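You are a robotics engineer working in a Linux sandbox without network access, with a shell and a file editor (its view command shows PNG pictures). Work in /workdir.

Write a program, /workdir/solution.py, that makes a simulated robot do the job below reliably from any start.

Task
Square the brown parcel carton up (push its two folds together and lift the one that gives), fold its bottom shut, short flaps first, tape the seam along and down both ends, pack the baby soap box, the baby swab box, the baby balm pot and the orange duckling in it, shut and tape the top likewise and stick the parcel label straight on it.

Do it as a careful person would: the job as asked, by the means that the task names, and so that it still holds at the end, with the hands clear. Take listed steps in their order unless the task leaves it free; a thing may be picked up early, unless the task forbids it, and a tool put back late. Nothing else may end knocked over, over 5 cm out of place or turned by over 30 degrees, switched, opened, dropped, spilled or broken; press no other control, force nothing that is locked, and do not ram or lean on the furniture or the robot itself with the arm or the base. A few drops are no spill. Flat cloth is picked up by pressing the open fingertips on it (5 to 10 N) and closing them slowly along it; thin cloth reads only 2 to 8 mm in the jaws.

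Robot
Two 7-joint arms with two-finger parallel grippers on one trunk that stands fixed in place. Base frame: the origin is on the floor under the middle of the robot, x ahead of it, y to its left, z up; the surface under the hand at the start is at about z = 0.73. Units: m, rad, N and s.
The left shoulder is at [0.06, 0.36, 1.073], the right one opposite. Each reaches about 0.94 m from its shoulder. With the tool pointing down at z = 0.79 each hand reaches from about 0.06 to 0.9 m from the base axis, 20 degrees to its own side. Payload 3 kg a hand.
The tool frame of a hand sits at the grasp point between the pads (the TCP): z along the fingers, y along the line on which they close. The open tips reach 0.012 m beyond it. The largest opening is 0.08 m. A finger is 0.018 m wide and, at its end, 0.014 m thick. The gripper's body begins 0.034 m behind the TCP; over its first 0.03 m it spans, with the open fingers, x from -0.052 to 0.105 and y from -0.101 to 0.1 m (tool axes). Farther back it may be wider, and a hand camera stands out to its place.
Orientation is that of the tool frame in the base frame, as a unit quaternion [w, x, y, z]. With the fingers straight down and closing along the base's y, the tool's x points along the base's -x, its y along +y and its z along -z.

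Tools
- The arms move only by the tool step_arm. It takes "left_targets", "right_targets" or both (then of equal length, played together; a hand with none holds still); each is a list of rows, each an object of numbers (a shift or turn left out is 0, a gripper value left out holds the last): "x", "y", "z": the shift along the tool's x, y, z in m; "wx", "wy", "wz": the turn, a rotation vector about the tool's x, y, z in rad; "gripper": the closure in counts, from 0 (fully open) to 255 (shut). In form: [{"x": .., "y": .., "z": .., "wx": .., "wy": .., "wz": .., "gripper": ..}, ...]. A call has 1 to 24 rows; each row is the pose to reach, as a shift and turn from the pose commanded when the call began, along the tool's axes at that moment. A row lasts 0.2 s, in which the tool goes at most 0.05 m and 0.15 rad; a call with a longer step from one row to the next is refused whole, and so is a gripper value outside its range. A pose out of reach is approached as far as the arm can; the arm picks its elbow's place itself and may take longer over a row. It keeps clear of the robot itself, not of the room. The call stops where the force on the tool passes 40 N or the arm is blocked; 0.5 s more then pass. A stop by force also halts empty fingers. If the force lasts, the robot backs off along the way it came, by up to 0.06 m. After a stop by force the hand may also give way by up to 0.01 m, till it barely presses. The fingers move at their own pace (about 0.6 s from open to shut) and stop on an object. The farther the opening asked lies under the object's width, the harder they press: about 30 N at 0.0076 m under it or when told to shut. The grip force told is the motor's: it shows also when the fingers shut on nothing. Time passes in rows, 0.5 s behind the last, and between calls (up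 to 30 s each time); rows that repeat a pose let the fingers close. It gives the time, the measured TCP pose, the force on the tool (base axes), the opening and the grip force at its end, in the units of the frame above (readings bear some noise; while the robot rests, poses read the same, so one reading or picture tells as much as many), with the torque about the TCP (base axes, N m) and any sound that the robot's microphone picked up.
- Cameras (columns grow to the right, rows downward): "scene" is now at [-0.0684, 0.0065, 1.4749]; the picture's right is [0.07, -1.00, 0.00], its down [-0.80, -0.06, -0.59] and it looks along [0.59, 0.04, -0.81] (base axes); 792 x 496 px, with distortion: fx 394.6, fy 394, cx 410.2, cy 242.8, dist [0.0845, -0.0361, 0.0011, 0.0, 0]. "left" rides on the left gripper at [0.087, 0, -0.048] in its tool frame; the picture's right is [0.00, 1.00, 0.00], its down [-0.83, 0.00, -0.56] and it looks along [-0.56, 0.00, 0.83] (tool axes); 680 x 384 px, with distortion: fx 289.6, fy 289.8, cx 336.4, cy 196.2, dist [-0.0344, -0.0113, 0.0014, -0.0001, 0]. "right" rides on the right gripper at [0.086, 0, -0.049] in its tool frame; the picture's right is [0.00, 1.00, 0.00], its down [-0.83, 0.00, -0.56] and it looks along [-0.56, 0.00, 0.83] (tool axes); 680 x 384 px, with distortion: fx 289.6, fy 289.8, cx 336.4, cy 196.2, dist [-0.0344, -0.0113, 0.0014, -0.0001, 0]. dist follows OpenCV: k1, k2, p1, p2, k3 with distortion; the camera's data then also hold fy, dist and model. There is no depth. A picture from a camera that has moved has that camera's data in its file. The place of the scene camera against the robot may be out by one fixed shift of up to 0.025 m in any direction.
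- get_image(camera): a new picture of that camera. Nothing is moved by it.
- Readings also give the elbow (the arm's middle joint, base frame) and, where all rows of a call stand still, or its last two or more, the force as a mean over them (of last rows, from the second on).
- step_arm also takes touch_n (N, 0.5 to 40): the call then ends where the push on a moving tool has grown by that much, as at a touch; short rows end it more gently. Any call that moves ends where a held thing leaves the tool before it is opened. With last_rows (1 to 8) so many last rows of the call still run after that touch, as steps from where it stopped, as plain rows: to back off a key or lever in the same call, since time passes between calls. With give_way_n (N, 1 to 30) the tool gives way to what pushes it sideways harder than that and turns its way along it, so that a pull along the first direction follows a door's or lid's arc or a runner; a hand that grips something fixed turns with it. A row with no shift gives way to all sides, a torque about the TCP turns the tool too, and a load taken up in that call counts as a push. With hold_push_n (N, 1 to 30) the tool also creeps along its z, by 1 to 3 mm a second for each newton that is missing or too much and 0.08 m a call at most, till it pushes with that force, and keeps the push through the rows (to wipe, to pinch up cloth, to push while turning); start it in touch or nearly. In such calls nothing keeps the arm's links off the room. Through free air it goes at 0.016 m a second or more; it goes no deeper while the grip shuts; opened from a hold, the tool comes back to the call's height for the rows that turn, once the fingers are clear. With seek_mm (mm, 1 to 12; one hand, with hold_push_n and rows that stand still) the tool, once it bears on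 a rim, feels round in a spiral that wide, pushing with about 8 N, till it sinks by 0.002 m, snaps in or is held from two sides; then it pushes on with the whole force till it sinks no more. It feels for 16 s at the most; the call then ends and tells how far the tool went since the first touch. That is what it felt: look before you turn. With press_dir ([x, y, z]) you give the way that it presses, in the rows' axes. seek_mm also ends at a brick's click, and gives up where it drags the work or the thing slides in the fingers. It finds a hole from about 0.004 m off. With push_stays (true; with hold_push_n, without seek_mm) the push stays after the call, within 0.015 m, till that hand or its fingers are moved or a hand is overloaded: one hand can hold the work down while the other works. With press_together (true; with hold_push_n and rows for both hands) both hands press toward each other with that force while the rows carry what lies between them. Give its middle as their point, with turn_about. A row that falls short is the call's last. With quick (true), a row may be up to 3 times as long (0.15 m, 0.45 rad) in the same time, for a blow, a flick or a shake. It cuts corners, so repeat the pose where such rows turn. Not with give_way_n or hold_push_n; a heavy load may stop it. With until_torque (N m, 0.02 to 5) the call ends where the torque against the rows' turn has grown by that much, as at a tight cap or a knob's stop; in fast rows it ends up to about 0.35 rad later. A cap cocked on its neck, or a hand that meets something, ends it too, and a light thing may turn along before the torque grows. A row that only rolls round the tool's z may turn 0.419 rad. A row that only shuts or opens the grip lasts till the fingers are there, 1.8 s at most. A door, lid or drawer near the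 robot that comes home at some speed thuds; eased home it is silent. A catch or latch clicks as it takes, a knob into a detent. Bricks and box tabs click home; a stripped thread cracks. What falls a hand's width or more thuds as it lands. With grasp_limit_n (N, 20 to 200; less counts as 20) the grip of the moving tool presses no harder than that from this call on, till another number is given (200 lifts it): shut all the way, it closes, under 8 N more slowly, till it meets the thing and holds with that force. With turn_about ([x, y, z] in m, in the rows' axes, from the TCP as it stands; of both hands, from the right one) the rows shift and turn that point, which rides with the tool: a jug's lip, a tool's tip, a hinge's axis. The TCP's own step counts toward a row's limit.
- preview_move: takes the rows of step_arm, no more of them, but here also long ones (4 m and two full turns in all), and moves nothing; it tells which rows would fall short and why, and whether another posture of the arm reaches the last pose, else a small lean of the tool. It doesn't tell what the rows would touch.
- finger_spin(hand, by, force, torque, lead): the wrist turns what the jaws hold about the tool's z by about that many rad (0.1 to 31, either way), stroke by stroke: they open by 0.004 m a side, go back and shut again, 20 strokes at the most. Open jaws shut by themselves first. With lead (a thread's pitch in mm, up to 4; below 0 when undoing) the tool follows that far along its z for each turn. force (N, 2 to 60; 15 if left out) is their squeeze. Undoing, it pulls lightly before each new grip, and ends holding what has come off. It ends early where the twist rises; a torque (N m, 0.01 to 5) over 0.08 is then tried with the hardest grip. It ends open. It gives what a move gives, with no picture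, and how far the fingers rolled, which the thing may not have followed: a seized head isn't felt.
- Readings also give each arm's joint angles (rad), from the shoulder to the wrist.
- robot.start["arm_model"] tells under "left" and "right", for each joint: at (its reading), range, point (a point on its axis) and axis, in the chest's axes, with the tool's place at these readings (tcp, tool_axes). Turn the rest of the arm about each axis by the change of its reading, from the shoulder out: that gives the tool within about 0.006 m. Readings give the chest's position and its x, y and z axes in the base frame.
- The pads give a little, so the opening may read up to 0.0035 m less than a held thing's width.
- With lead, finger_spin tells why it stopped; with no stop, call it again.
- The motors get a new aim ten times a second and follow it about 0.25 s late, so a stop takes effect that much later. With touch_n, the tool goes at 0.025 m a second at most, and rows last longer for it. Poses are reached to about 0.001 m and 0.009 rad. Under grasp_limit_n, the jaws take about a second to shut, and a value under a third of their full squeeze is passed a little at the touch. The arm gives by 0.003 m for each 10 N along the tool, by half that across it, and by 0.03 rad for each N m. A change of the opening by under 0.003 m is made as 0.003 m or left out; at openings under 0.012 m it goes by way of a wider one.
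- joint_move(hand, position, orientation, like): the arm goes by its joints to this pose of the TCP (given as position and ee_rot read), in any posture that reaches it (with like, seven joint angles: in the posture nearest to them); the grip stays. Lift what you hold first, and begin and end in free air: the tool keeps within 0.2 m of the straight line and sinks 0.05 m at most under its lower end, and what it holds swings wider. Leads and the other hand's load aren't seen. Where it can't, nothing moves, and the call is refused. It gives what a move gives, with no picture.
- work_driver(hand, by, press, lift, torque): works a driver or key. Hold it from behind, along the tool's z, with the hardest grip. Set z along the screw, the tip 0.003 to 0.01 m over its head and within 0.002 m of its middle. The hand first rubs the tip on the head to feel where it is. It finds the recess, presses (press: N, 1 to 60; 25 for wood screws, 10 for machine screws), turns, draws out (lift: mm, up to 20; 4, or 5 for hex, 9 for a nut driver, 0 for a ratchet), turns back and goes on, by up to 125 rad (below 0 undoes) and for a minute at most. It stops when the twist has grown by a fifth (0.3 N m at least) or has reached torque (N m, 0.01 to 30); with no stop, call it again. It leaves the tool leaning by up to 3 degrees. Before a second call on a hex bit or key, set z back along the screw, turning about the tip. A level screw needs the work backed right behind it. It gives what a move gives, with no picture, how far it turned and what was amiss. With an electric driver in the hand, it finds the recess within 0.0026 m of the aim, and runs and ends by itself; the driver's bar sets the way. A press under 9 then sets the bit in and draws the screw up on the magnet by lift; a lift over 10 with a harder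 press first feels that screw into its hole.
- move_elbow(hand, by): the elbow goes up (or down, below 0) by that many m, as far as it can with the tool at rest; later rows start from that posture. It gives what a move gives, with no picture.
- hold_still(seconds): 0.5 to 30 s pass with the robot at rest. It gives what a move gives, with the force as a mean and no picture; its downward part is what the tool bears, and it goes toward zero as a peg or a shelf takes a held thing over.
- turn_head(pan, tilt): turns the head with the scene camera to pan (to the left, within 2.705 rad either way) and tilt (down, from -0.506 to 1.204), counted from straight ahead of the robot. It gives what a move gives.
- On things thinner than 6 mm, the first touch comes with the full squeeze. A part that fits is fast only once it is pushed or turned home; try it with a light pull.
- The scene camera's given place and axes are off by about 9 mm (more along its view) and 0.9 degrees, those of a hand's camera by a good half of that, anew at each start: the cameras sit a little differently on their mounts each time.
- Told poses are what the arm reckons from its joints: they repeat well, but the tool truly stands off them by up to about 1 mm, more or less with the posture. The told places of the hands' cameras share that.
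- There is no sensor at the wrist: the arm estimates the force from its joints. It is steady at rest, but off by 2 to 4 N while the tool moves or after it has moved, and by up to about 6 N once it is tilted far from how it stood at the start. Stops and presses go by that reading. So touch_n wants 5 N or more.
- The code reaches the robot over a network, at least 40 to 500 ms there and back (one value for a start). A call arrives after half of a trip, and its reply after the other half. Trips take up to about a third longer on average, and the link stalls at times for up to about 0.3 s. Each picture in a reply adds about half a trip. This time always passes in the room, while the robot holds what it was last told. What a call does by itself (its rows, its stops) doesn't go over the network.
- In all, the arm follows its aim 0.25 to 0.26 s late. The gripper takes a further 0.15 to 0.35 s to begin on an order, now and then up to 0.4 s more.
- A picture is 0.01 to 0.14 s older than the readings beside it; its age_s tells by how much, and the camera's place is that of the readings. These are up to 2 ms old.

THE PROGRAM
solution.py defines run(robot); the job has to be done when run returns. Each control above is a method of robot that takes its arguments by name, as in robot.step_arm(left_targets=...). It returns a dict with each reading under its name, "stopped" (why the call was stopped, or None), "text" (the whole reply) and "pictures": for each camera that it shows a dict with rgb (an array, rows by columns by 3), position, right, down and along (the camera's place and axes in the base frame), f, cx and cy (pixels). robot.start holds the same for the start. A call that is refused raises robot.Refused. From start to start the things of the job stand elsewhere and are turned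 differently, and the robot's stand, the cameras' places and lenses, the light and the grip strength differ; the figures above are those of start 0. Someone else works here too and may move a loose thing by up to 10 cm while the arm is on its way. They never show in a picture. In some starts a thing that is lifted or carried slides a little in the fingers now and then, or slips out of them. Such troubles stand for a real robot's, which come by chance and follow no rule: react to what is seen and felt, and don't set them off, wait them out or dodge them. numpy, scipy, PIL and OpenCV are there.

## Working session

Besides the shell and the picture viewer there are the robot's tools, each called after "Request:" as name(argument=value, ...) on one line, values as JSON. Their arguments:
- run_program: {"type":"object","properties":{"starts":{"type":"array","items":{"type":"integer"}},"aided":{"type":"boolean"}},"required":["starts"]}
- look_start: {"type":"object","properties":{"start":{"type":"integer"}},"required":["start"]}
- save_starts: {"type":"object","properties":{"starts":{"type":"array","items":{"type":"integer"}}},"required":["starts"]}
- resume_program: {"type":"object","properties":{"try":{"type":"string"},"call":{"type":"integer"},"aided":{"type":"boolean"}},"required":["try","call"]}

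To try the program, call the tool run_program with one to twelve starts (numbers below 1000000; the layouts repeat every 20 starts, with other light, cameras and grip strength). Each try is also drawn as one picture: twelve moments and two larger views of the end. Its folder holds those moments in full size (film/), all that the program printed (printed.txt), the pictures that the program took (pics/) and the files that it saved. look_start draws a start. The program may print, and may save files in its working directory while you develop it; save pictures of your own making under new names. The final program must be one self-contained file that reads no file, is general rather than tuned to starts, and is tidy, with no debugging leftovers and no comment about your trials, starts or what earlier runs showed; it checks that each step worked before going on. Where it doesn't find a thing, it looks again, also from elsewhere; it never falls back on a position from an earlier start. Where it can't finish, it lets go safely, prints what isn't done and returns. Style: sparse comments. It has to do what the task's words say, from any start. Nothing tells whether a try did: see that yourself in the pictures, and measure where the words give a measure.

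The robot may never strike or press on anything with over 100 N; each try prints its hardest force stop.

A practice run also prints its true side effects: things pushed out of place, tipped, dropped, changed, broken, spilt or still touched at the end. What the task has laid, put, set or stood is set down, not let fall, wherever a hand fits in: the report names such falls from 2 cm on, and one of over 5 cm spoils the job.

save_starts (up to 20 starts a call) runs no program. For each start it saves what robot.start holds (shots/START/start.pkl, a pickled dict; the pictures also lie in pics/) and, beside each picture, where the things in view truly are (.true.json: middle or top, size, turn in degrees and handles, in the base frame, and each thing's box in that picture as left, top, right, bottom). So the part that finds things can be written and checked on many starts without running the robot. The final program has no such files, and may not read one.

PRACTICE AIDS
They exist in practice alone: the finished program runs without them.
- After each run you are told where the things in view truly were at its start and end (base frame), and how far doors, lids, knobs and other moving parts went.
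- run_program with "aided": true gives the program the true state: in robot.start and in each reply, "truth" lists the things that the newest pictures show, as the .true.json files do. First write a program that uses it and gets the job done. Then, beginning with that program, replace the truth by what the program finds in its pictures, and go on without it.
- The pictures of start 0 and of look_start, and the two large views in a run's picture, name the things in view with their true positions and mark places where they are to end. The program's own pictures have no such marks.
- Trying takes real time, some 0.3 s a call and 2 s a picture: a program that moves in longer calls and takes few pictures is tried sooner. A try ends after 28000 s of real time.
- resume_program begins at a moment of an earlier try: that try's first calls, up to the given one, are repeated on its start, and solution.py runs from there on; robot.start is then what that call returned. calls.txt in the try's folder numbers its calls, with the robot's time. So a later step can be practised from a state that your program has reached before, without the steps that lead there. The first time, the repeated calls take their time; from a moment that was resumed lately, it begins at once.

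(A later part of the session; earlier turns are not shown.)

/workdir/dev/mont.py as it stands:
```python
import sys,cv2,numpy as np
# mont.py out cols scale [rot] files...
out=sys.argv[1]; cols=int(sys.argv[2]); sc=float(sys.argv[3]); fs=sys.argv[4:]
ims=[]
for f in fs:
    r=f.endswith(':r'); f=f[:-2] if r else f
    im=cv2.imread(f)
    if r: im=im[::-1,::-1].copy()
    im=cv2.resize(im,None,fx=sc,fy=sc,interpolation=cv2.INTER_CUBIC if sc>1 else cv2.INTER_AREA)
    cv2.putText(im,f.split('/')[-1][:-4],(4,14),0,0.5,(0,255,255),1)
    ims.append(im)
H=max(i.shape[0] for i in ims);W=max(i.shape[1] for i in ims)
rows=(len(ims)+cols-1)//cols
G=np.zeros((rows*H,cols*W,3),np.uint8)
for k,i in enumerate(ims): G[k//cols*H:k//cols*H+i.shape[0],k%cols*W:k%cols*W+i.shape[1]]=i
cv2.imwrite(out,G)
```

```bash
cd /workdir; cat src/c_job.py
```

```text
# The gun's frame: origin on the roller's axis, x from the handle to the roller, z up as it lies.
GUN_GRIP = vec(-0.181, 0.033, 0)
GUN_SAG = 19                    # it pivots in the fingers till its handle meets the hand


def gun_grasp(roller, R, sag=GUN_SAG):
    return roller + R @ GUN_GRIP, R @ down(0, -sag)


class Job:
    def __init__(self, robot):
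        self.arms = Arms(robot)
        self.eyes = Eyes(self.arms)
        self.move, self.travel = self.arms.move, self.arms.travel

    def plan(self):
        """Choose where to work: clear of the table's edge, the gifts and the leaflet."""
        self.arms.rest()
        self.edge, gifts_y = self.eyes.survey()
        self.spot = vec(np.clip(self.edge + 0.2, 0.455, 0.51), min(-0.17, gifts_y - 0.21), 0)
        self.gun_home = None

    # The tape gun

    def take_gun(self):
        roller, yaw = self.eyes.gun()
        grasp = gun_grasp(roller, rot(Z, yaw), 8)
        self.travel({'right': shifted(grasp, 0.06 * Z)}, height=0.9, grip=70)
        self.move({'right': grasp}, speed=0.06)
        if abs(self.arms.grip('right', SHUT) - 0.022) > 0.004:
            raise Setback('the gun is not in the hand')
        self.move({'right': shifted(grasp, 0.1 * Z)}, speed=0.08)
        self.gun_home = self.gun_home or (roller, yaw)

    def put_gun(self, roller, yaw):
        grasp = gun_grasp(roller, rot(Z, yaw))
        self.move({'right': shifted(grasp, 0.08 * Z)}, speed=0.12, spin=25)
        self.move({'right': shifted(grasp, 0.002 * Z)}, speed=0.05)
        self.arms.grip('right', 70)
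        self.move({'right': shifted(grasp, 0.15 * Z)})

    def gun_park(self):
        x = max(0.6, self.edge + 0.33)
        return vec(x, min(self.spot[1] - 0.5, self.gun_home[0][1]), TABLE + 0.029), 0

    def clear_gun(self):
        self.take_gun()
        self.put_gun(*self.gun_park())

    # Squaring up

    def fetch_flat(self):
        """Slide the flat carton in front of the hands, fingertips on both rows of flaps."""
        flat = self.eyes.flat()
        start, end = flat.fold + 0.2 * flat.u, vec(max(0.28, self.edge) + 0.2, self.spot[1], 0)

        def touch(point, yaw, lift=0.0):
            return {h: by_tips(point + rot(Z, yaw) @ vec(0, 0.105 * s, TABLE + 0.0045 + lift), down(yaw - 90 * s, -4))
                    for h, s in SIDE.items()}

        self.travel(touch(start, flat.yaw, 0.03), height=0.95, grip=60)
        self.move(touch(start, flat.yaw), speed=0.03)
        aside = vec(start[0], end[1], 0) * 0.3 + end * 0.7
        self.move(together(touch(aside, flat.yaw * 0.6), touch(end, 0)), speed=0.05, spin=15)
        self.move(touch(end, 0, 0.1))

    def break_flat(self):
        """Push the two folds together and lift the far one."""
        flat = self.eyes.flat()
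        u, n = flat.u, np.cross(Z, flat.u)
        stop, lifter = down(flat.yaw), rot(n, 14) @ down(flat.yaw + 90)

        def near(gap, lift=0.0):
            return by_tips(flat.fold + 0.02 * n - (0.009 + gap) * u + (TABLE + 0.0012 + lift) * Z, stop)

        def far(angle, gap, lift=0.0):
            pad = flat.fold + (0.21 + 0.15 * cos(angle) + gap) * u - 0.02 * n
            pad += (TABLE + 0.0046 + 0.15 * (sin(angle) - sin(2)) + lift) * Z
            return by_tips(pad + 0.04 * lifter[:, 1], lifter)

        self.travel({'left': near(0.015, 0.03), 'right': far(2, 0.015, 0.03)}, height=0.95,
                    grip={'left': SHUT, 'right': OPEN})
        self.move({'left': [near(0.015), near(0.002)], 'right': [far(2, 0.015), far(2, 0.002)]}, speed=0.05)
        self.move({'left': near(-0.007), 'right': far(2, -0.007)}, speed=0.015)
        self.move({'right': [far(a, -0.007) for a in (6, 10, 15)]}, speed=0.02)
        self.eyes.log('15')
        self.move({'left': near(-0.003), 'right': far(30, -0.003)}, speed=0.03)
        self.move({'right': [far(a, -0.003) for a in (35, 40, 45, 50)]}, speed=0.05)
        self.eyes.log('50')
        self.move({'right': [far(a, 0) for a in (40, 30, 20)] + [far(15, 0.02), far(15, 0.025, 0.12)]}, speed=0.05)
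        self.move({'left': [near(0.02), near(0.02, 0.16)]}, speed=0.1)

    def square_up(self):
        """Lift the carton by a bottom flap and bend it well past square against the left hand."""
        flat = self.eyes.flat()
        if flat.angle < 15:
            raise Setback('the carton is still flat')
        u, n = flat.u, np.cross(Z, flat.u)
        R = rot(u, 45) @ down(flat.yaw + 180)
        edge = flat.fold + (0.15 * cos(flat.angle) + 0.05) * u - 0.1305 * n
        under = edge + 0.021 * n + (TABLE + 0.018) * Z - 0.04 * R[:, 1] - TIP * R[:, 2]
        self.travel({'right': (under - 0.06 * n + 0.03 * Z, R)}, height=0.95, grip=OPEN)
        self.move({'right': [(under - 0.05 * n, R), (under, R)]}, speed=0.08)
        self.move({'right': (under - 0.014 * n + 0.02 * Z, R)}, speed=0.025, grip=128)
        self.move({'right': (under - 0.028 * n + 0.05 * Z, R)}, speed=0.025, grip=SHUT)
        self.move({'right': (under - 0.028 * n + 0.25 * Z, R)}, speed=0.1)
        self.eyes.log('lifted')
        crease = self.spot + vec(0.02, 0.105, TABLE + 0.328)

        def held(angle):
            return crease + 0.05 * rot(Z, -angle) @ X, down(180 - angle)

        post = crease + vec(-0.12, 0.0175, -0.068), down(-90, -45)
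        self.travel({'left': shifted(post, 0.1 * Y)}, grip=SHUT)
        self.move({'right': held(15)}, speed=0.1, spin=20)
        self.check_pinch('right')
        self.move({'left': post}, speed=0.06)
        self.move({'right': [held(a) for a in range(20, 141, 10)]}, spin=25)
        self.eyes.log('over')
        self.move({'right': [held(a) for a in range(130, 79, -10)]}, spin=25)
        self.move({'left': shifted(post, vec(0, 0.15, 0.05))})
        self.check_pinch('right')
        stand = self.spot + vec(0.076, 0.055, TABLE + 0.243), down(90)
        self.move({'right': [at_height(stand, crease[2]), shifted(stand, 0.02 * Z)]}, speed=0.1)
        self.move({'right': shifted(stand, 0.001 * Z)}, speed=0.02)
        self.eyes.log('stand')
        self.arms.grip('right', 100)
        self.move({'right': at_height(stand, CLEAR)})

    def check_pinch(self, hand):
        if not 0.002 < self.arms.opening(hand) < 0.007:
            raise Setback('the flap is not in the fingers')

    # Flaps

    def fold_shorts(self):
        """Crease both short flaps inward at once, so that the pushes cancel."""
        box = self.eyes.box()

        def push(angle, up=0.0, out=0.0):
            poses = {}
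            for h, s in SIDE.items():
                e = s * box.toward(Y)[0]
                R = frame(-Z * cos(22) - e * sin(22), box.toward(-X)[1])
                touch = box.rim + e * (0.1065 - 0.048 * sin(angle) + 0.002 * cos(angle) + out)
                touch += Z * (-0.004 + 0.048 * cos(angle) + 0.002 * sin(angle) + up)
                poses[h] = by_tips(touch + 0.052 * R[:, 1] * np.sign(R[:, 1] @ e), R)
            return poses

        self.travel(push(0, 0.03, 0.02), grip=OPEN)
        self.move(push(0, 0, 0.012), speed=0.1)
        self.move(together(*[push(a) for a in (0, 15, 30, 45, 60, 75, 90, 100, 106)]), speed=0.04)
        self.eyes.log('shorts')
        self.move(together(push(90), push(60), push(40, 0.01), push(0, 0.09, 0.08)), speed=0.1)

    def fold_longs(self):
        """The left hand keeps the short flaps down while the right rolls one long flap in and pushes the other."""
        box = self.eyes.box()
        if min(box.shorts) < 45:
            raise Setback('a short flap still stands')
        u, n = box.toward(Y)[0], box.toward(X)[1]
        yaw = bearing(u) - 90
        near, far = box.long(-n), box.long(n)

        def hold(z, across=-0.006, tilt=12):
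            return by_tips(box.rim + across * n + z * Z, down(yaw, tilt))

        def roll(angle, back=0.0):
            radial = n * sin(angle) + Z * cos(angle)
            return (box.rim - 0.0765 * n - (0.096 + back) * u + 0.058 * radial,
                    frame(u * cos(8) - radial * sin(8), radial))

        def push(angle, out=0.0, back=0.0):
            tips = box.rim + n * (0.076 - 0.06 * sin(angle) + (0.016 + out) * cos(angle)) - (0.085 + back) * u
            tips += Z * (0.06 * cos(angle) + (0.006 + out) * sin(angle))
            return by_tips(tips, frame(u * cos(20) - Z * sin(20), Z))

        self.arms.travel({'right': (vec(*roll(near, 0.12)[0][:2], CLEAR), down(yaw - 70))}, grip=150)
        self.arms.fly('right', at_height(roll(near, 0.1), CLEAR), (-0.4, -0.2, 0, 2.6, 1.2, 1.5, 0.2))
        self.travel({'left': hold(0.05)}, grip=OPEN)
        self.move({'left': hold(-0.006)}, speed=0.04)
        self.move({'right': [roll(near, 0.1), roll(near, 0.03)]})
        self.move({'right': roll(near)}, speed=0.05)
        self.arms.grip('right', SHUT)
        self.check_pinch('right')
        self.move({'right': [roll(a) for a in np.linspace(near, 50, 10)[1:]]}, spin=17)
        self.move({'left': [hold(0.04, 0.008), hold(0.09, 0.015)]}, speed=0.1)
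        self.move({'right': [roll(a) for a in (55, 60, 65, 70)]}, spin=17)
        self.eyes.log('rolled')
        self.move({'left': [hold(0.06, -0.036, 0), hold(0.018, -0.036, 0)]}, speed=0.07)
        self.arms.grip('right', 225)
        self.move({'right': roll(70, 0.04)}, speed=0.05)
        self.move({'left': hold(-0.005, -0.033, 0)}, speed=0.025)
        self.move({'right': [roll(70, 0.06), push(far, 0.015, 0.06), push(far, 0.012)]}, grip=SHUT)
        self.move({'right': [push(a) for a in np.linspace(far, 90, 12)]}, speed=0.04)
        self.eyes.log('pushed')
        self.move({'left': hold(0.1, -0.05, 0), 'right': push(40, 0.015)}, speed=0.08)
        self.move({'right': [push(40, 0.015, 0.08), shifted(push(40, 0.015, 0.12), 0.12 * Z)]})

    def spread_longs(self):
        """Bend both long flaps outward, so that a hand fits in."""
        box = self.eyes.box()

        def push(angle, up=0.0, inward=0.0):
            poses = {}
            for h, s in SIDE.items():
                n = s * box.toward(Y)[1]
                R = frame(-n * sin(30) - Z * cos(30), n)
                off = 0.002 + inward
                touch = box.rim + n * (0.0765 + 0.058 * sin(angle) - off * cos(angle))
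                poses[h] = by_tips(touch + Z * (0.058 * cos(angle) + off * sin(angle) + up) - 0.009 * R[:, 0], R)
            return poses

        self.travel(push(0, 0.05, 0.016), height=1.0, grip=SHUT)
        self.move(together(push(0, 0, 0.016), push(10, 0, 0.006), *[push(a) for a in (25, 40, 55, 70, 82)]), speed=0.05)
        self.move(together(push(55), push(35, 0, 0.005), push(20, 0.08)), speed=0.1)

    # Turning the carton

    @staticmethod
    def clamp(point, axis, half, pitch, roll=0.0):
        """Open fingertips on two opposite walls."""
        poses = {}
        for h, s in SIDE.items():
            n = s * rot(Z, axis) @ X
            up = rot(s * n, roll) @ Z
            R = frame(-n * cos(pitch) - up * sin(pitch), n * sin(pitch) - up * cos(pitch))
            poses[h] = point + n * (half + TIP * cos(pitch) + 0.009 * abs(sin(pitch))), R
        return poses

    def turn(self, yaw, ends):
        """Turn the carton on the spot between the hands, by its end walls or its long walls."""
        box = self.eyes.box()
        half, pitch = (0.109, 78) if ends else (0.0785, 65)
        offset = 0 if ends else 90
        axis0, axis1 = wrap(box.yaw + offset, 90, 180), wrap(yaw + offset, 90, 180)
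        start = box.rim - 0.022 * Z
        goal = vec(self.spot[0], self.spot[1], start[2])
        axes = np.column_stack([rot(Z, a)[:2, 0] for a in (axis0, axis1)])
        first = np.linalg.lstsq(np.r_[axes, 0.15 * np.eye(2)], np.r_[(goal - start)[:2], 0, 0], rcond=None)[0]
        middle = start + first[0] * rot(Z, axis0) @ X
        end = middle + first[1] * rot(Z, axis1) @ X
        self.travel(self.clamp(start + 0.04 * Z, axis0, half + 0.025, pitch), grip=OPEN)
        self.move(self.clamp(start, axis0, half + 0.012, pitch), speed=0.1)
        self.move(self.clamp(start, axis0, half, pitch), speed=0.025)
        self.move(together(*[self.clamp(middle, a, half, pitch) for a in np.linspace(axis0, axis1, 10)],
                           self.clamp(end, axis1, half, pitch)), speed=0.05, spin=18)
        self.eyes.log('turned')
        self.move(together(self.clamp(end, axis1, half + 0.025, pitch),
                           self.clamp(end + 0.08 * Z, axis1, half + 0.035, pitch)), speed=0.1)

    def flip(self):
        """Clamp the long walls and roll the carton over onto its taped bottom."""
        box = self.eyes.box()
        start = vec(box.rim[0], box.rim[1], TABLE + 0.102)
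        axis = wrap(box.yaw + 90, 90, 180)
        air, end = vec(self.spot[0], self.spot[1], TABLE + 0.19), vec(self.spot[0], self.spot[1], TABLE + 0.0875)
        squeeze = 0.0785 - 0.0065
        above = self.clamp(vec(start[0], start[1], 1.06), axis, 0.14, 12)
        self.travel(self.clamp(vec(start[0], start[1], CLEAR), axis, 0.16, 70), grip=OPEN)
        self.arms.fly('left', above['left'], (0.3, 0.2, 0.2, 2.4, 2.1, 1.3, -2.9))
        self.arms.fly('right', above['right'], (-0.3, 0.1, 0, 2.5, 1.2, 1.6, -2.9))
        self.move(together(self.clamp(start + 0.08 * Z, axis, 0.1, 12), self.clamp(start, axis, 0.092, 12)))
        self.move(self.clamp(start, axis, squeeze, 12), speed=0.015)
        self.eyes.log('clamp')
        self.move(together(self.clamp(start + 0.03 * Z, axis, squeeze, 12), self.clamp(air, 90, squeeze, 12)), speed=0.07)
        self.move(together(*[self.clamp(air, 90, squeeze, 12 - 24 * a / 180, a) for a in range(15, 181, 15)]), spin=28)
        self.eyes.log('over')
        self.move(self.clamp(end + 0.015 * Z, 90, squeeze, -12, 180), speed=0.08)
        self.move(self.clamp(end, 90, squeeze, -12, 180), speed=0.015)
        self.eyes.log('down')
        self.move(together(self.clamp(end + 0.002 * Z, 90, 0.1, -12, 180), self.clamp(end + 0.2 * Z, 90, 0.13, -12, 180)),
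                  speed=0.1)
        self.move(together(*[self.clamp(end + 0.2 * Z, 90, 0.14, 60 - 72 * a / 180, a) for a in range(150, -1, -30)]))

    def turn_open(self):
        """Lead the open carton by a short flap till it lies across the robot."""
        box = self.eyes.box()
        yaw0 = wrap(box.yaw, 45, 180)

        def pinch(rim, yaw, up=0.0):
            return rim - 0.1065 * rot(Z, yaw) @ X + (0.052 + up) * Z, down(yaw + 90)

        goal = vec(self.spot[0], self.spot[1], box.rim[2])
        self.travel({'right': pinch(box.rim, yaw0, 0.04)}, height=1.0, grip=110)
        self.move({'right': pinch(box.rim, yaw0)}, speed=0.08)
        self.arms.grip('right', SHUT)
        self.check_pinch('right')
        self.move({'right': [pinch(box.rim + (goal - box.rim) * f, yaw0 + (90 - yaw0) * f, 0.001)
                             for f in np.linspace(0, 1, 10)]}, speed=0.05, spin=20)
        self.arms.grip('right', 110)
        self.move({'right': pinch(goal, 90, 0.1)})

    # Tape

    def tape(self):
        """Up the far end, along the seam and down the near end, the left hand holding the flaps."""
        box = self.eyes.box()
        if min(box.longs) < 30:
            raise Setback('a long flap still stands')
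        u = box.toward(X)[0]
        n, top = np.cross(Z, u), box.rim + 0.002 * Z

        def hold(z):
            return by_tips(top - 0.075 * u + z * Z, down(bearing(u)))

        def side_hold(z):
            return by_tips(top + 0.062 * n + (z + 0.005) * Z, frame(-n * sin(30) - Z * cos(30), n))

        def gun(x, z, lean, aside=0.0):
            handle = Z * cos(lean) - u * sin(lean)
            return gun_grasp(top + x * u + z * Z - aside * n, np.column_stack([-handle, np.cross(n, handle), -n]))

        self.travel({'left': hold(0.06)}, grip=50)
        self.move({'left': hold(-0.008)}, speed=0.04)
        self.eyes.log('held')
        self.take_gun()
        self.move({'right': [gun(0.05, 0.02, 0, 0.25), gun(0.15, 0.02, -5, 0.1), gun(0.14, -0.02, -10)]}, speed=0.15, spin=28)
        self.move({'right': gun(0.13, -0.048, -18)}, speed=0.08)
        self.eyes.log('start')
        self.move({'right': gun(0.108, -0.048, -18)}, speed=0.025)
        self.eyes.log('wall')
        self.move({'right': [gun(*w) for w in ((0.108, -0.006, -18), (0.110, 0.004, -15), (0.109, 0.011, -10),
                                               (0.104, 0.013, 5), (0.096, 0.013, 15), (0.08, 0.013, 18))]},
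                  speed=0.025, spin=25)
        self.eyes.log('corner')
        self.move({'left': hold(0.02)}, speed=0.04)
        self.move({'left': [shifted(hold(0.07), 0.1 * n), side_hold(0.06), side_hold(0.008)]}, grip=OPEN)
        self.move({'left': side_hold(-0.008)}, speed=0.025)
        for x in (0.05, 0, -0.05, -0.1):
            self.move({'right': gun(x, 0.012, 15)}, speed=0.03)
            self.eyes.log('top')
        for w in ((-0.108, 0.011, 18), (-0.114, 0.010, 20), (-0.120, 0.008, 25), (-0.131, 0.001, 35), (-0.132, -0.018, 55),
                  (-0.122, -0.018, 55), (-0.119, -0.028, 55), (-0.118, -0.054, 55), (-0.13, -0.054, 55), (-0.145, -0.05, 45),
                  (-0.155, -0.04, 30), (-0.16, 0, 15), (-0.17, 0.04, 10)):
            self.move({'right': gun(*w)}, speed=0.02, spin=17)
            self.eyes.log(str(w))
        self.move({'left': side_hold(0.02)}, speed=0.03)
        self.move({'left': shifted(side_hold(0.15), 0.15 * n)})
        self.move({'right': gun(-0.05, 0.06, 10, 0.25)}, speed=0.15)

    # Packing

    def pack(self, gift):
        found = self.eyes.gift(gift)
        box = self.eyes.box()
        n = box.toward(X)[1] * gift.side
        yaw = wrap(found.yaw + gift.turn, self.arms.azimuth('left', found.place) - 45, 180)
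        R = down(yaw, gift.tilt)
        offset = -gift.inset * down(yaw)[:, 0] + (gift.height - gift.depth) * Z
        grasp = found.place + offset, R
        self.travel({'left': shifted(grasp, 0.035 * Z)}, height=1.0, grip=OPEN)
        if self.move({'left': grasp}, speed=0.025, touch_n=7):
            raise Setback('the fingers met the ' + gift.name)
        width = self.arms.grip('left', SHUT, limit=20)
        if abs(width - gift.width) > 0.006:
            raise Setback('the %s is not in the hand' % gift.name)
        R = down(bearing(n) + 180, gift.tilt)
        place = vec(box.rim[0], box.rim[1], TABLE + gift.base + gift.height - gift.depth) + (gift.across - gift.inset) * n, R
        inner = shifted(place, -0.008 * n)
        self.travel({'left': at_height(inner, 0.95)}, height=1.0, speed=0.15)
        self.eyes.log('above')
        self.move({'left': [shifted(inner, 0.03 * Z), shifted(place, 0.015 * Z), shifted(place, 0.002 * Z)]}, speed=0.04)
        self.eyes.log('placed')
        self.arms.grip('left', counts(width + 0.012))
        self.move({'left': [shifted(place, 0.02 * Z), at_height(inner, 0.97)]}, speed=0.08)

    # The label

    def label(self):
        box = self.eyes.box()
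        end, heading = self.eyes.label()

        def pinch(point, u, pitch):
            return point, frame(u * cos(pitch) - Z * sin(pitch), np.cross(Z, u))

        u = rot(Z, heading) @ X
        grasp = pinch(end + 0.008 * u + 0.002 * Z, u, 45)
        self.travel({'left': shifted(grasp, -0.045 * u)}, height=0.98, grip=150)
        self.move({'left': grasp}, speed=0.05)
        self.arms.grip('left', SHUT)
        self.eyes.log('label')
        self.move({'left': shifted(grasp, 0.085 * (Z - u))}, speed=0.03)
        u = box.toward(-X)[0]
        middle = box.rim + 0.002 * Z + 0.03 * box.toward(-X)[1]

        def lay(x, z, pitch=55):
            return pinch(middle + x * u + z * Z, u, pitch)

        def press(x, z, across=0.0):
            return by_tips(middle + x * u + across * np.cross(Z, u) + (z + 0.0015) * Z, down(bearing(u) + 180, -12))

        self.travel({'left': lay(-0.005, 0.11, 45)}, height=1.0)
        self.move({'left': [lay(-0.005, 0.08, 45), lay(-0.012, 0.07, 45), lay(-0.025, 0.05, 48), lay(-0.035, 0.035, 52),
                            lay(-0.042, 0.022)]}, speed=0.025)
        self.travel({'right': shifted(press(0.045, 0.04), 0.03 * u)}, height=0.98, grip=counts(0.03))
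        self.move({'right': [press(0.045, 0.01), press(0.045, -0.003)]}, speed=0.04)
        self.eyes.log('pressed')
        self.arms.grip('left', 200)
        self.move({'left': [lay(-0.055, 0.024), lay(-0.09, 0.04), lay(-0.11, 0.07)]}, speed=0.02)
        self.eyes.log('peeled')
        self.arms.rest('left')
        self.move({'right': [press(x, z) for x in np.linspace(0.045, -0.045, 6) for z in (0.006, -0.003, 0.006)]}, speed=0.03)
        self.arms.rest('right')


def together(*steps):
    return {h: [step[h] for step in steps] for h in steps[0]}


class Gift:
    def __init__(self, name, width, height, turn, depth, tilt, side, across, inset, base):
        self.__dict__.update(locals())


GIFTS = (Gift('baby soap box', 0.052, 0.032, 0, 0.002, 28, -1, 0.028, 0.004, 0.004),
         Gift('baby swab box', 0.074, 0.042, 90, 0.002, 30, 1, 0.044, 0.008, 0.008),
         Gift('baby balm pot', 0.051, 0.040, 0, 0.004, 24, -1, 0.026, 0.0, 0.036),
         Gift('orange duckling', 0.040, 0.047, 0, 0.024, 28, 1, 0.040, 0.002, 0.050))
```

```bash
cd /workdir; cat src/aid.py src/d_run.py dev/x1.py; cat runs/060_start19/printed.txt | head -60
```

```text
import json
from types import SimpleNamespace as NS
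np.set_printoptions(precision=4, suppress=True, linewidth=200)

class Box:
    def __init__(self, rim, yaw, angle, shorts, longs):
        self.rim, self.yaw, self.angle, self.shorts, self.longs = rim, yaw, angle, shorts, longs
    def toward(self, d):
        Q = rot(Z, self.yaw)
        return [a if a @ d >= 0 else -a for a in (Q[:, 0], Q[:, 1])]
    def long(self, n):
        return self.longs[int(rot(Z, self.yaw)[:, 1] @ n > 0)]

def truth_box(T):
    c = T.get('c')
    ang = next((T[k]['now'] if k != 'c back wall' else 180 - T[k]['now'] for k in ('c left wall', 'c right wall', 'c back wall') if k in T), None)
    up = c['centre'][2] < 0.82
    Q = rot(Z, c['yaw']); u = Q[:, 0]; n = Q[:, 1]
    d = n * sin(ang) + u * cos(ang) if not up else -n * sin(ang) + u * cos(ang)
    return c, ang, up, u, n

class Eyes:
    def __init__(self, arms):
        self.arms = arms; self.T = {}; self.n = 0
    def take(self, r):
        T = {t['name'].replace('brown parcel carton', 'c'): t for t in r.get('truth', [])}
        self.T.update(T); return T
    def pic(self, cam, tag=''):
        r = self.arms.robot.get_image(camera=cam); T = self.take(r)
        with open('truth.jsonl', 'a') as f:
            f.write(json.dumps(dict(cam=cam, tag=tag, T=T, pos=[float(x) for x in r['pictures'][cam]['position']], tool={h: [self.arms.now[h + '_position'], self.arms.now[h + '_ee_rot'], self.arms.now[h + '_joint angles'], self.arms.now[h + '_opening']] for h in SIDE})) + '\n')
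        return T
    def log(self, tag):
        a = self.arms; r = a.now
        T = {t['name'].replace('brown parcel carton', 'c'): t for t in r.get('truth', [])}
        ang = {''.join(w[0] + (w[1] if w in ('back', 'bottom') else '') for w in n.split()[1:]): t['now'] for n, t in sorted(T.items()) if 'now' in t}
        ang = ' '.join('%s=%.0f' % (k, v) for k, v in ang.items() if abs(v) > 2.5)
        c = T.get('c'); i = T.get('c inside')
        print(' ', tag, ang, (c['yaw'], c['tilt']) if c else '', i['top'] if i else '', 'L', r['left_wrist_force'], r['left_opening'], 'R', r['right_wrist_force'], r['right_opening'], a.heard,
              [l for l in r['text'].split('\n') if 'leant' in l] or '')
        a.heard = ''
    def over(self, hand, point, height=0.27, yaw=None, tilt=22, tag=''):
        yaw = -90 * SIDE[hand] * 0.5 if yaw is None else yaw
        R = down(yaw, tilt)
        along = R @ unit(vec(-0.56, 0, 0.83))
        eye = point - along * height / -along[2]
        other = 'left' if hand == 'right' else 'right'
        if np.linalg.norm((self.arms.aim[other][0] - point)[:2]) < 0.3 and tag != 'gun': self.arms.rest(other)
        self.arms.travel({hand: (eye - R @ vec(0.087, 0, -0.048), R)}, height=min(CLEAR, eye[2] - 0.05), grip=OPEN)
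        return self.pic(hand, tag)
    def survey(self):
        self.pic('scene', 'survey')
        for h, y in (('left', 0.2), ('right', -0.35)):
            self.over(h, vec(0.55, y, TABLE), 0.4, 0, tag='survey')
        T = self.T; xs = []; ys = []
        for n in ('gift board', 'blue tape gun'):
            t = T[n]; Q = rot(Z, t['yaw'])
            P = [vec(*t['centre']) + Q @ vec(a * t['size'][0] / 2, b * t['size'][1] / 2, 0) for a in (1, -1) for b in (1, -1)]
            xs.append(min(p[0] for p in P))
            if n == 'gift board': y = min(p[1] for p in P)
        print('edge', min(xs) - 0.03, 'gifts', y)
        return min(xs) - 0.03, y
    def gun(self):
        if 'blue tape gun' not in self.T: self.T['blue tape gun'] = dict(centre=[0.47, -0.65, 0.759])
        c = vec(*self.T['blue tape gun']['centre'])
        if c[2] > 0.765: c = vec(0.47, -0.65, 0.759)
        self.over('right', c, 0.25, 0, tag='gun')
        t = self.T['blue tape gun']; print('  gun', t['centre'], t['yaw'], t['tilt'])
        return vec(*t['centre']) + rot(Z, t['yaw']) @ vec(0.141, -0.05, 0), t['yaw']
    def flat(self):
        self.arms.rest('left')
        self.pic('scene', 'flat')
        c = self.T.get('c') or self.T.get('c left wall')
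        self.over('right', vec(c['centre'][0] + 0.07, c['centre'][1], TABLE), 0.33, 45, tag='flat')
        T = self.T; c = T['c']; u = rot(Z, c['yaw']) @ X
        ang = T['c left wall']['now'] if 'c left wall' in T else 180 - T['c back wall']['now']
        print('  flat', c['centre'], c['yaw'], c['tilt'], ang)
        return NS(fold=vec(c['centre'][0], c['centre'][1], 0) - 0.105 * u, u=u, yaw=c['yaw'], angle=ang)
    def box(self):
        i = self.T.get('c inside'); c = self.T.get('c')
        up = c is not None and 0.76 < c['centre'][2] < 0.82 and c['tilt'] > 80
        up = getattr(self, 'up', False)
        H = TABLE + (0.1135 if up else 0.1865)
        p = getattr(self, 'spot')
        self.T = {k: v for k, v in self.T.items() if not k.startswith('c')}
        self.over('left', vec(p[0], p[1], H), 0.27, tag='box'); self.pic('scene', 'box')
        T = self.T
        if 'c' not in T or 'c inside' not in T:
            self.arms.rest(); self.pic('scene', 'box')
        c = T['c']; i = T['c inside']
        ang = next((T[k]['now'] if k != 'c back wall' else 180 - T[k]['now'] for k in ('c left wall', 'c right wall', 'c back wall') if k in T), 88)
        e = 'top' if up else 'bottom'
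        g = lambda s, d: T.get('c %s %s flap' % (s, e), {}).get('now', d)
        u = rot(Z, c['yaw']) @ X; n = rot(Z, c['yaw']) @ Y
        rim = vec(i['top'][0], i['top'][1], H) + 0.075 * cos(ang) * u
        longs = [g('front', g('back', 0)), g('back', g('front', 0))]
        if (vec(*c['centre']) - rim) @ n > 0: longs = longs[::-1]
        b = Box(rim, c['yaw'], ang, [g('left', 90), g('right', 90)], longs)
        print('  box', rim, c['yaw'], c['tilt'], 'wall', ang, b.shorts, b.longs, {k: (v['centre'], v['tilt']) for k, v in T.items() if k[:4] in ('baby', 'oran') and abs(v['centre'][1] - rim[1]) < 0.1})
        return b
    def gift(self, gift):
        t = self.T.get(gift.name) or dict(centre=[0.45, 0.2])
        self.over('left', vec(t['centre'][0], t['centre'][1], TABLE + 0.04), 0.25, tag='gift')
        t = self.T[gift.name]
        return NS(place=vec(t['centre'][0], t['centre'][1], t['centre'][2] - gift.height / 2), yaw=t['yaw'] if 'pot' not in gift.name else -90)
    def label(self):
        t = self.T.get('parcel label') or dict(centre=[0.68, 0.17])
        self.over('left', vec(t['centre'][0] - 0.03, t['centre'][1], TABLE + 0.075), 0.2, tilt=5, yaw=-20, tag='label')
        t = self.T['parcel label']
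        return vec(*t['centre']) - 0.057 * rot(Z, t['yaw'] + 90) @ X, t['yaw'] + 90

def run(robot):
    if 'left_position' not in robot.start: robot.start = robot.hold_still(seconds=0.5)
    job = Job(robot)
    def upright(): job.eyes.up = True
    steps = [('plan', job.plan), ('gun', job.clear_gun), ('fetch', job.fetch_flat), ('break', job.break_flat), ('square', job.square_up),
             ('shorts', job.fold_shorts), ('longs', job.fold_longs), ('turn', lambda: job.turn(38, True)), ('tape', job.tape),
             ('park', lambda: job.put_gun(*job.gun_park())), ('turn0', lambda: job.turn(0, False)), ('flip', job.flip), ('up', upright), ('spread', job.spread_longs),
             ('open', job.turn_open)] + [(g.name, lambda g=g: job.pack(g)) for g in GIFTS] + [
             ('shorts2', job.fold_shorts), ('longs2', job.fold_longs), ('turn2', lambda: job.turn(38, True)), ('tape2', job.tape),
             ('home', lambda: job.put_gun(*job.gun_home)), ('label', job.label), ('end', job.eyes.box)]
    names = [n for n, _ in steps]
    if FIRST != 'plan':
        job.edge, job.spot, job.gun_home = STATE; job.eyes.up = names.index(FIRST) > names.index('up')
    calls = [0]
    for m in ('step_arm', 'joint_move', 'hold_still', 'get_image', 'turn_head', 'move_elbow'):
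        def w(f):
            def g(**k):
                calls[0] += 1; return f(**k)
            return g
        setattr(robot, m, w(getattr(robot, m)))
    for name, step in steps[names.index(FIRST):names.index(LAST) + 1]:
        print('==', name, 'call', calls[0], 't=%.0f' % job.arms.now['time_s'])
        job.eyes.spot = getattr(job, 'spot', None)
        try: step()
        except Setback as e:
            print('SETBACK', name, e, job.arms.now['left_joint angles'], job.arms.now['right_joint angles'], job.arms.pose('left')[0], job.arms.pose('right')[0]); job.eyes.log('x'); break
        if name == 'gun': print('STATE', (job.edge, job.spot, job.gun_home))
def run(robot):
    job=Job(robot); A=job.arms; E=job.eyes
    E.T['c']=dict(centre=[0.39,-0.17]); flat=E.flat(); print(A.now['right_joint angles'])
    u,n=flat.u,np.cross(Z,flat.u)
    def tips(x,z,t,y):
        R=rot(n,-t)@down(flat.yaw); c=flat.fold+x*u+y*n+(TABLE+z+0.009*abs(sin(t)))*Z
        return by_tips(c,R)
    first=True
    for tn,tf,who in ((5,4,'near'),(0,0,'near'),(8,0,'near'),(5,4,'far'),(5,0,'far'),(5,-8,'far'),(0,-8,'far')):
        def near(g,z=0): return tips(-0.009-g,0.0008+z,tn,0.025)
        def far(g,z=0): return tips(0.369+g,0.0008+z,tf,-0.025)
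        if first:
            A.travel({'left':near(0.015,0.03),'right':far(0.015,0.03)},height=0.95,grip=SHUT); print(A.now['left_joint angles'],A.now['right_joint angles']); E.pic('right'); E.pic('left'); first=False
        A.move({'left':near(0.012),'right':far(0.012)},speed=0.05); print(tn,tf,who)
        try:
          for g in (-0.007,-0.012):
            A.move({'left':near(g),'right':far(g)},speed=0.015); E.log(g)
          for z in (0.01,0.025):
            A.move({'left':near(g,z*(who=='near')),'right':far(g,z*(who=='far'))},speed=0.015); E.log(z)
          A.move({'left':near(-0.004,z*(who=='near')),'right':far(-0.004,z*(who=='far'))},speed=0.015)
          A.move({'left':near(-0.002),'right':far(-0.002)},speed=0.015)
        except Setback as e: print(e)
        A.move({'left':near(0.012),'right':far(0.012)},speed=0.03); E.log('off')
  flat [0.389, -0.169, 0.732] 0.0 0 2.0
[-1.726, 0.012, 2.213, 2.274, -0.131, 1.246, -0.234]
[0.585, 0.641, 0.564, 2.173, -0.873, 0.531, 1.838] [-2.25, -0.84, 2.512, 1.88, 0.791, 0.616, -0.218]
5 4 near
  -0.007 baw=178 (-3.0, 0) [0.385, -0.207, 0.809] L [-13.8, 0.8, 1.0] 0.0 R [14.4, -1.9, -0.7] 0.0  
  -0.012 baw=176 lw=4 (-3.0, 0) [0.386, -0.208, 0.808] L [-24.1, 2.9, 2.7] 0.0 R [26.4, -3.7, 0.6] 0.0  
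  0.01 baw=174 lw=6 (-3.0, 2) [0.388, -0.208, 0.813] L [-25.3, 1.9, 0.1] 0.0 R [24.9, -3.8, 1.0] 0.0  
  0.025 baw=170 lw=10 (-3.0, 7) [0.394, -0.208, 0.82] L [-23.1, 1.6, 0.5] 0.0 R [24.6, -3.9, 0.0] 0.0  
  off baw=178 (-4.0, 0) [0.386, -0.204, 0.808] L [1.1, -1.0, -2.5] 0.0 R [0.8, -1.6, 0.7] 0.0  
0 0 near
  -0.007 baw=178 (-4.0, 0) [0.386, -0.205, 0.809] L [-11.2, 0.6, 1.0] 0.0 R [12.5, -2.9, -0.2] 0.0  
  -0.012 baw=178 (-5.0, 1) [0.384, -0.2, 0.81] L [-21.7, -0.6, -2.7] 0.0 R [23.8, -3.0, 1.3] 0.0  
  0.01 baw=174 lw=6 (-5.0, 3) [0.388, -0.198, 0.813] L [-22.8, 0.8, -0.2] 0.0 R [24.9, -3.3, 1.5] 0.0  
  0.025 baw=170 lw=10 (-6.0, 6) [0.393, -0.199, 0.82] L [-21.1, 0.4, -0.4] 0.0 R [23.1, -3.1, 1.0] 0.0  
  off baw=178 (-5.0, 0) [0.387, -0.197, 0.808] L [-0.3, -1.3, -1.8] 0.0 R [1.0, -1.4, 0.0] 0.0  
8 0 near
  -0.007 baw=178 (-5.0, 0) [0.385, -0.199, 0.809] L [-13.4, -0.9, -1.3] 0.0 R [14.0, -2.0, 1.1] 0.0  
  -0.012 baw=177 lw=3 (-5.0, 0) [0.385, -0.199, 0.808] L [-22.3, -0.5, -0.7] 0.0 R [24.6, -3.4, 0.9] 0.0  
  0.01 baw=174 lw=6 (-5.0, 3) [0.388, -0.199, 0.813] L [-22.8, -0.6, -1.4] 0.0 R [24.8, -3.0, 0.1] 0.0  
  0.025 baw=170 lw=10 (-5.0, 7) [0.394, -0.2, 0.82] L [-23.0, 0.9, -0.6] 0.0 R [24.6, -3.2, -0.3] 0.0  
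  off baw=178 (-5.0, 0) [0.386, -0.198, 0.808] L [-0.5, -2.1, -1.6] 0.0 R [0.6, -1.4, 1.0] 0.0  
5 4 far
  -0.007 baw=178 (-5.0, 0) [0.385, -0.199, 0.809] L [-11.4, -2.0, 1.4] 0.0 R [14.5, -2.2, -0.3] 0.0  
  -0.012 baw=178 (-5.0, 1) [0.384, -0.199, 0.81] L [-21.7, 0.4, 3.3] 0.0 R [25.7, -3.2, 0.8] 0.0  
  0.01 baw=173 lw=7 (-5.0, 0) [0.385, -0.2, 0.808] L [-21.4, 0.0, 3.1] 0.0 R [24.3, -4.6, 1.3] 0.0  
  0.025 baw=167 lw=13 (-5.0, 0) [0.386, -0.2, 0.808] L [-19.0, -1.3, 2.7] 0.0 R [21.4, -3.6, 1.8] 0.0  
  off baw=178 (-5.0, 0) [0.386, -0.198, 0.808] L [0.3, -1.5, -2.7] 0.0 R [0.2, 0.2, 1.7] 0.0  
5 0 far
  -0.007 baw=178 (-5.0, 0) [0.385, -0.199, 0.809] L [-13.0, -2.5, 1.6] 0.0 R [14.5, -2.7, 0.4] 0.0  
  -0.012 baw=178 (-5.0, 1) [0.384, -0.199, 0.81] L [-23.8, 0.2, 3.1] 0.0 R [26.9, -4.1, 1.2] 0.0  
  0.01 baw=173 lw=7 (-5.0, 0) [0.385, -0.199, 0.808] L [-23.0, -0.3, 2.7] 0.0 R [23.6, -4.3, 1.8] 0.0  
  0.025 baw=166 lw=14 (-5.0, 0) [0.387, -0.2, 0.808] L [-20.5, -1.3, 1.9] 0.0 R [19.0, -3.2, 1.8] 0.0  
  off baw=178 (-5.0, 0) [0.386, -0.199, 0.808] L [0.9, -1.1, -1.7] 0.0 R [-1.4, -1.7, 2.9] 0.0  
5 -8 far
  -0.007 baw=178 (-5.0, 0) [0.386, -0.199, 0.809] L [-9.9, 0.3, 0.6] 0.0 R [12.0, -1.8, 1.0] 0.0  
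  -0.012 baw=178 (-5.0, 1) [0.385, -0.2, 0.81] L [-21.6, 1.3, 2.1] 0.0 R [22.9, -2.7, 0.7] 0.0  
  0.01 baw=178 (-5.0, 2) [0.382, -0.199, 0.813] L [-22.2, 1.6, 2.5] 0.0 R [21.5, -3.6, 1.1] 0.0  
  0.025 baw=178 (-5.0, 5) [0.379, -0.199, 0.817] L [-21.1, 1.6, 1.8] 0.0 R [20.9, -3.9, 2.0] 0.0  
  off baw=178 (-5.0, 0) [0.387, -0.198, 0.808] L [0.9, -1.9, -1.9] 0.0 R [-1.6, -2.5, 1.7] 0.0  
0 -8 far
  -0.007 baw=178 (-5.0, 0) [0.385, -0.198, 0.809] L [-14.0, 1.3, 1.3] 0.0 R [11.2, -2.4, 0.5] 0.0  
  -0.012 baw=178 (-5.0, 1) [0.384, -0.198, 0.81] L [-24.0, 1.3, -1.4] 0.0 R [22.6, -4.8, 1.3] 0.0  
  0.01 baw=178 (-5.0, 2) [0.382, -0.198, 0.812] L [-23.8, 1.2, -1.5] 0.0 R [20.9, -4.0, 0.7] 0.0  
  0.025 baw=178 (-5.0, 5) [0.379, -0.198, 0.817] L [-23.7, 0.7, -2.2] 0.0 R [19.2, -3.3, 1.5] 0.0  
  off baw=178 (-5.0, 0) [0.387, -0.198, 0.808] L [1.3, -1.1, -0.8] 0.0 R [-0.7, -1.1, 1.1] 0.0  
```

View /workdir/start0/pics/000_scene.png

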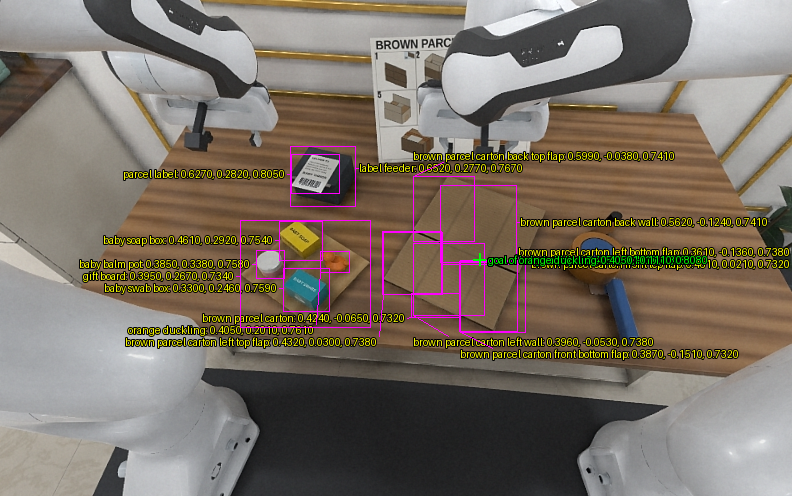

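```bash
cd /workdir; cat dev/kin.py; cat dev/vz.py; cat dev/m.sh dev/crop.sh; cat runs/059_start19/calls.txt | cut -c1-150 | head -50; ls runs/059_start19
```

```text
import pickle,numpy as np
exec(open('/workdir/dev/base1.py').read().split('class Bot')[0])
S=pickle.load(open('/workdir/shots/19/start.pkl','rb')); M=S['arm_model']; CH=V(0,0,1.0729)
def skew(a): return np.array([[0,-a[2],a[1]],[a[2],0,-a[0]],[-a[1],a[0],0]])
class Arm:
    def __init__(s,h):
        m=M[h]; s.h=h; s.at=V(*m['at']); s.ax=[unit(a) for a in m['axis']]; s.pt=[V(*p)+CH for p in m['point']]
        s.lo,s.hi=np.array(m['range']).T; s.tcp=V(*m['tcp'])+CH; s.R=np.array(m['tool_axes']).T
        s.K=[skew(a) for a in s.ax]; s.K2=[k@k for k in s.K]
    def fk(s,q):
        R=np.eye(3); t=np.zeros(3); A=[];P=[]
        for i in range(7):
            A.append(R@s.ax[i]); P.append(R@s.pt[i]+t); d=q[i]-s.at[i]
            r=np.eye(3)+np.sin(d)*s.K[i]+(1-np.cos(d))*s.K2[i]
            t=t+R@(s.pt[i]-r@s.pt[i]); R=R@r
        return R@s.tcp+t,R@s.R,np.array(A),np.array(P)
    def ik(s,p,R,q=None,it=60,q0=None):
        q=s.at.copy() if q is None else q.copy()
        mid=V(0,0,0,2.0,0,1.2,-0.8)
        for k in range(it):
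            t,r,A,P=s.fk(q)
            e=np.r_[p-t,Rot.from_matrix(R@r.T).as_rotvec()*0.3]
            J=np.r_[np.cross(A,t-P).T,A.T*0.3]
            Ji=J.T@np.linalg.inv(J@J.T+1e-4*np.eye(6))
            g=-(q-mid)*V(0.3,0.1,1,0,0.15,0,0)*0.1
            g+=0.5*(np.maximum(0,s.lo+0.35-q)-np.maximum(0,q-s.hi+0.35))
            dq=Ji@e+(np.eye(7)-Ji@J)@g*(k<it-8)
            dq*=min(1,0.3/np.abs(dq).max()); q=np.clip(q+dq,s.lo,s.hi)
        t,r,A,P=s.fk(q)
        err=np.linalg.norm(p-t)+0.1*np.linalg.norm(Rot.from_matrix(R@r.T).as_rotvec())
        return q,err,min((q-s.lo).min(),(s.hi-q).min()),P
ARM={h:Arm(h) for h in('left','right')}
def chk(h,poses,pr=True,tag=''):
    a=ARM[h]; q=a.at; out=[]
    p0,R0,_,_=a.fk(q)
    for p,R in poses:
        rv=Rot.from_matrix(R0.T@R).as_rotvec(); n=int(np.linalg.norm(rv)/0.5)+1
        for i in range(1,n+1):
            q,e,m,P=a.ik(p0+(p-p0)*i/n,R0@Rot.from_rotvec(rv*i/n).as_matrix(),q,40 if i==n else 12)
        p0,R0=p,R; out.append((e,m,q,P))
        if pr: print(tag,h[0],p.round(3),'err %.3f marg %.2f'%(e,m),q.round(2),'elb',P[3].round(2),'wr',P[4].round(2))
    return out
if __name__=='__main__':
    print(ARM['left'].fk(V(2.217,1.023,-0.935,2.297,-0.529,0.056,1.998))[3])
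    print(ARM['left'].fk(V(1.742,0.763,-0.672,2.22,-0.733,0.12,1.97))[3])
    chk('left',[(V(0.38,-0.112,0.747),down(0)@rot(Y,-33*D))])
    chk('left',[(V(0.38,-0.112,0.747),down(-60*D)@rot(Y,-5*D))])
    chk('right',[(V(0.38,-0.112,0.747),down(0)@rot(Y,-33*D))])
import json,cv2,numpy as np
def load(path):
    j=json.load(open(path[:-4]+'.json')); j={k:(np.array(v) if isinstance(v,list) else v) for k,v in j.items()}
    j['rgb']=cv2.imread(path)[:,:,::-1].copy(); return j
def project(pic,P):
    d=np.asarray(P,float)-pic['position']
    z=d@pic['along']; x=d@pic['right']/z; y=d@pic['down']/z
    k1,k2,p1,p2,k3=pic['dist']; r2=x*x+y*y; g=1+r2*(k1+r2*(k2+r2*k3))
    u=(x*g+2*p1*x*y+p2*(r2+2*x*x))*pic['f']+pic['cx']; v=(y*g+p1*(r2+2*y*y)+2*p2*x*y)*pic['fy']+pic['cy']
    bad=(z<0.01)|(r2>2.6)
    return np.stack([np.where(bad,-1e4,u),np.where(bad,-1e4,v)],-1)
def ray(pic,uv):
    K=np.array([[pic['f'],0,pic['cx']],[0,pic['fy'],pic['cy']],[0,0,1]])
    n=cv2.undistortPointsIter(np.array(uv,float).reshape(-1,1,2),K,np.array(pic['dist'],float),None,None,(3,30,1e-9)).reshape(-1,2)
    return n[:,:1]*pic['right']+n[:,1:]*pic['down']+pic['along']
def onz(pic,uv,z):
    r=ray(pic,uv); return pic['position']+r*((z-pic['position'][2])/r[:,2:])
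def ortho(pic,o,eu,ev,nu,nv,res):
    u,v=np.meshgrid(np.arange(nu)*res,np.arange(nv)*res)
    P=np.array(o)+u[...,None]*np.array(eu)+v[...,None]*np.array(ev)
    m=project(pic,P).astype(np.float32)
    return cv2.remap(pic['rgb'],m[...,0],m[...,1],cv2.INTER_CUBIC)
def grid(im,step,col=(255,255,255)):
    o=im.copy()
    for x in range(0,im.shape[1],step): cv2.line(o,(x,0),(x,im.shape[0]),col,1)
    for y in range(0,im.shape[0],step): cv2.line(o,(0,y),(im.shape[1],y),col,1)
    return cv2.addWeighted(im,0.75,o,0.25,0)
def save(p,im): cv2.imwrite(p,im[:,:,::-1])
#!/bin/bash
# m.sh cols scale [first last]: montage of latest run's pictures
R=$(ls -d /workdir/runs/* | tail -1)
F=$(ls $R/pics/*.png | grep -v '/000_' | sed -n "${3:-1},${4:-99}p" | sed -e 's/\(left\|right\).png/\1.png:r/')
python3 /workdir/dev/mont.py /tmp/a.png $1 $2 $F
#!/bin/bash
# crop.sh x0 y0 x1 y1 scale [pattern]: last picture of the latest run
python3 - "$@" <<'PY'
import cv2,glob,sys
a=sys.argv[1:]; R=sorted(glob.glob('/workdir/runs/*'))[-1]
f=sorted(glob.glob(R+'/pics/*%s*.png'%(a[5] if len(a)>5 else 'scene')))[-1]
x0,y0,x1,y1=map(int,a[:4]); cv2.imwrite('/tmp/a.png',cv2.resize(cv2.imread(f)[y0:y1,x0:x1],None,fx=float(a[4]),fy=float(a[4]),interpolation=cv2.INTER_CUBIC))
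PY
1 1.4 s step_arm
2 4.8 s step_arm
3 6.5 s joint_move
4 6.8 s get_image
5 10.4 s step_arm
6 10.7 s get_image
7 14.9 s step_arm
8 15.2 s get_image
9 18.3 s step_arm
10 18.6 s get_image
11 21.4 s step_arm
12 23.2 s step_arm
13 25.0 s step_arm
14 27.2 s step_arm
15 30.0 s step_arm
16 32.5 s step_arm
17 34.3 s step_arm
18 35.9 s step_arm
19 36.9 s step_arm
20 40.2 s step_arm
21 40.5 s get_image
22 42.1 s step_arm
23 46.8 s step_arm
24 47.1 s get_image
25 52.6 s step_arm
26 54.4 s step_arm
27 58.0 s step_arm
28 59.6 s step_arm
29 61.6 s step_arm
30 66.2 s step_arm
31 66.5 s get_image
32 68.7 s step_arm
33 72.1 s step_arm
34 72.3 s get_image
35 78.0 s step_arm
36 79.8 s step_arm
37 81.2 s step_arm
38 84.0 s step_arm
39 86.2 s step_arm
40 88.6 s step_arm
41 94.2 s step_arm
42 95.2 s step_arm
43 98.0 s step_arm
44 99.0 s step_arm
calls.txt
film
film.png
pics
printed.txt
solution.py
truth.jsonl
```

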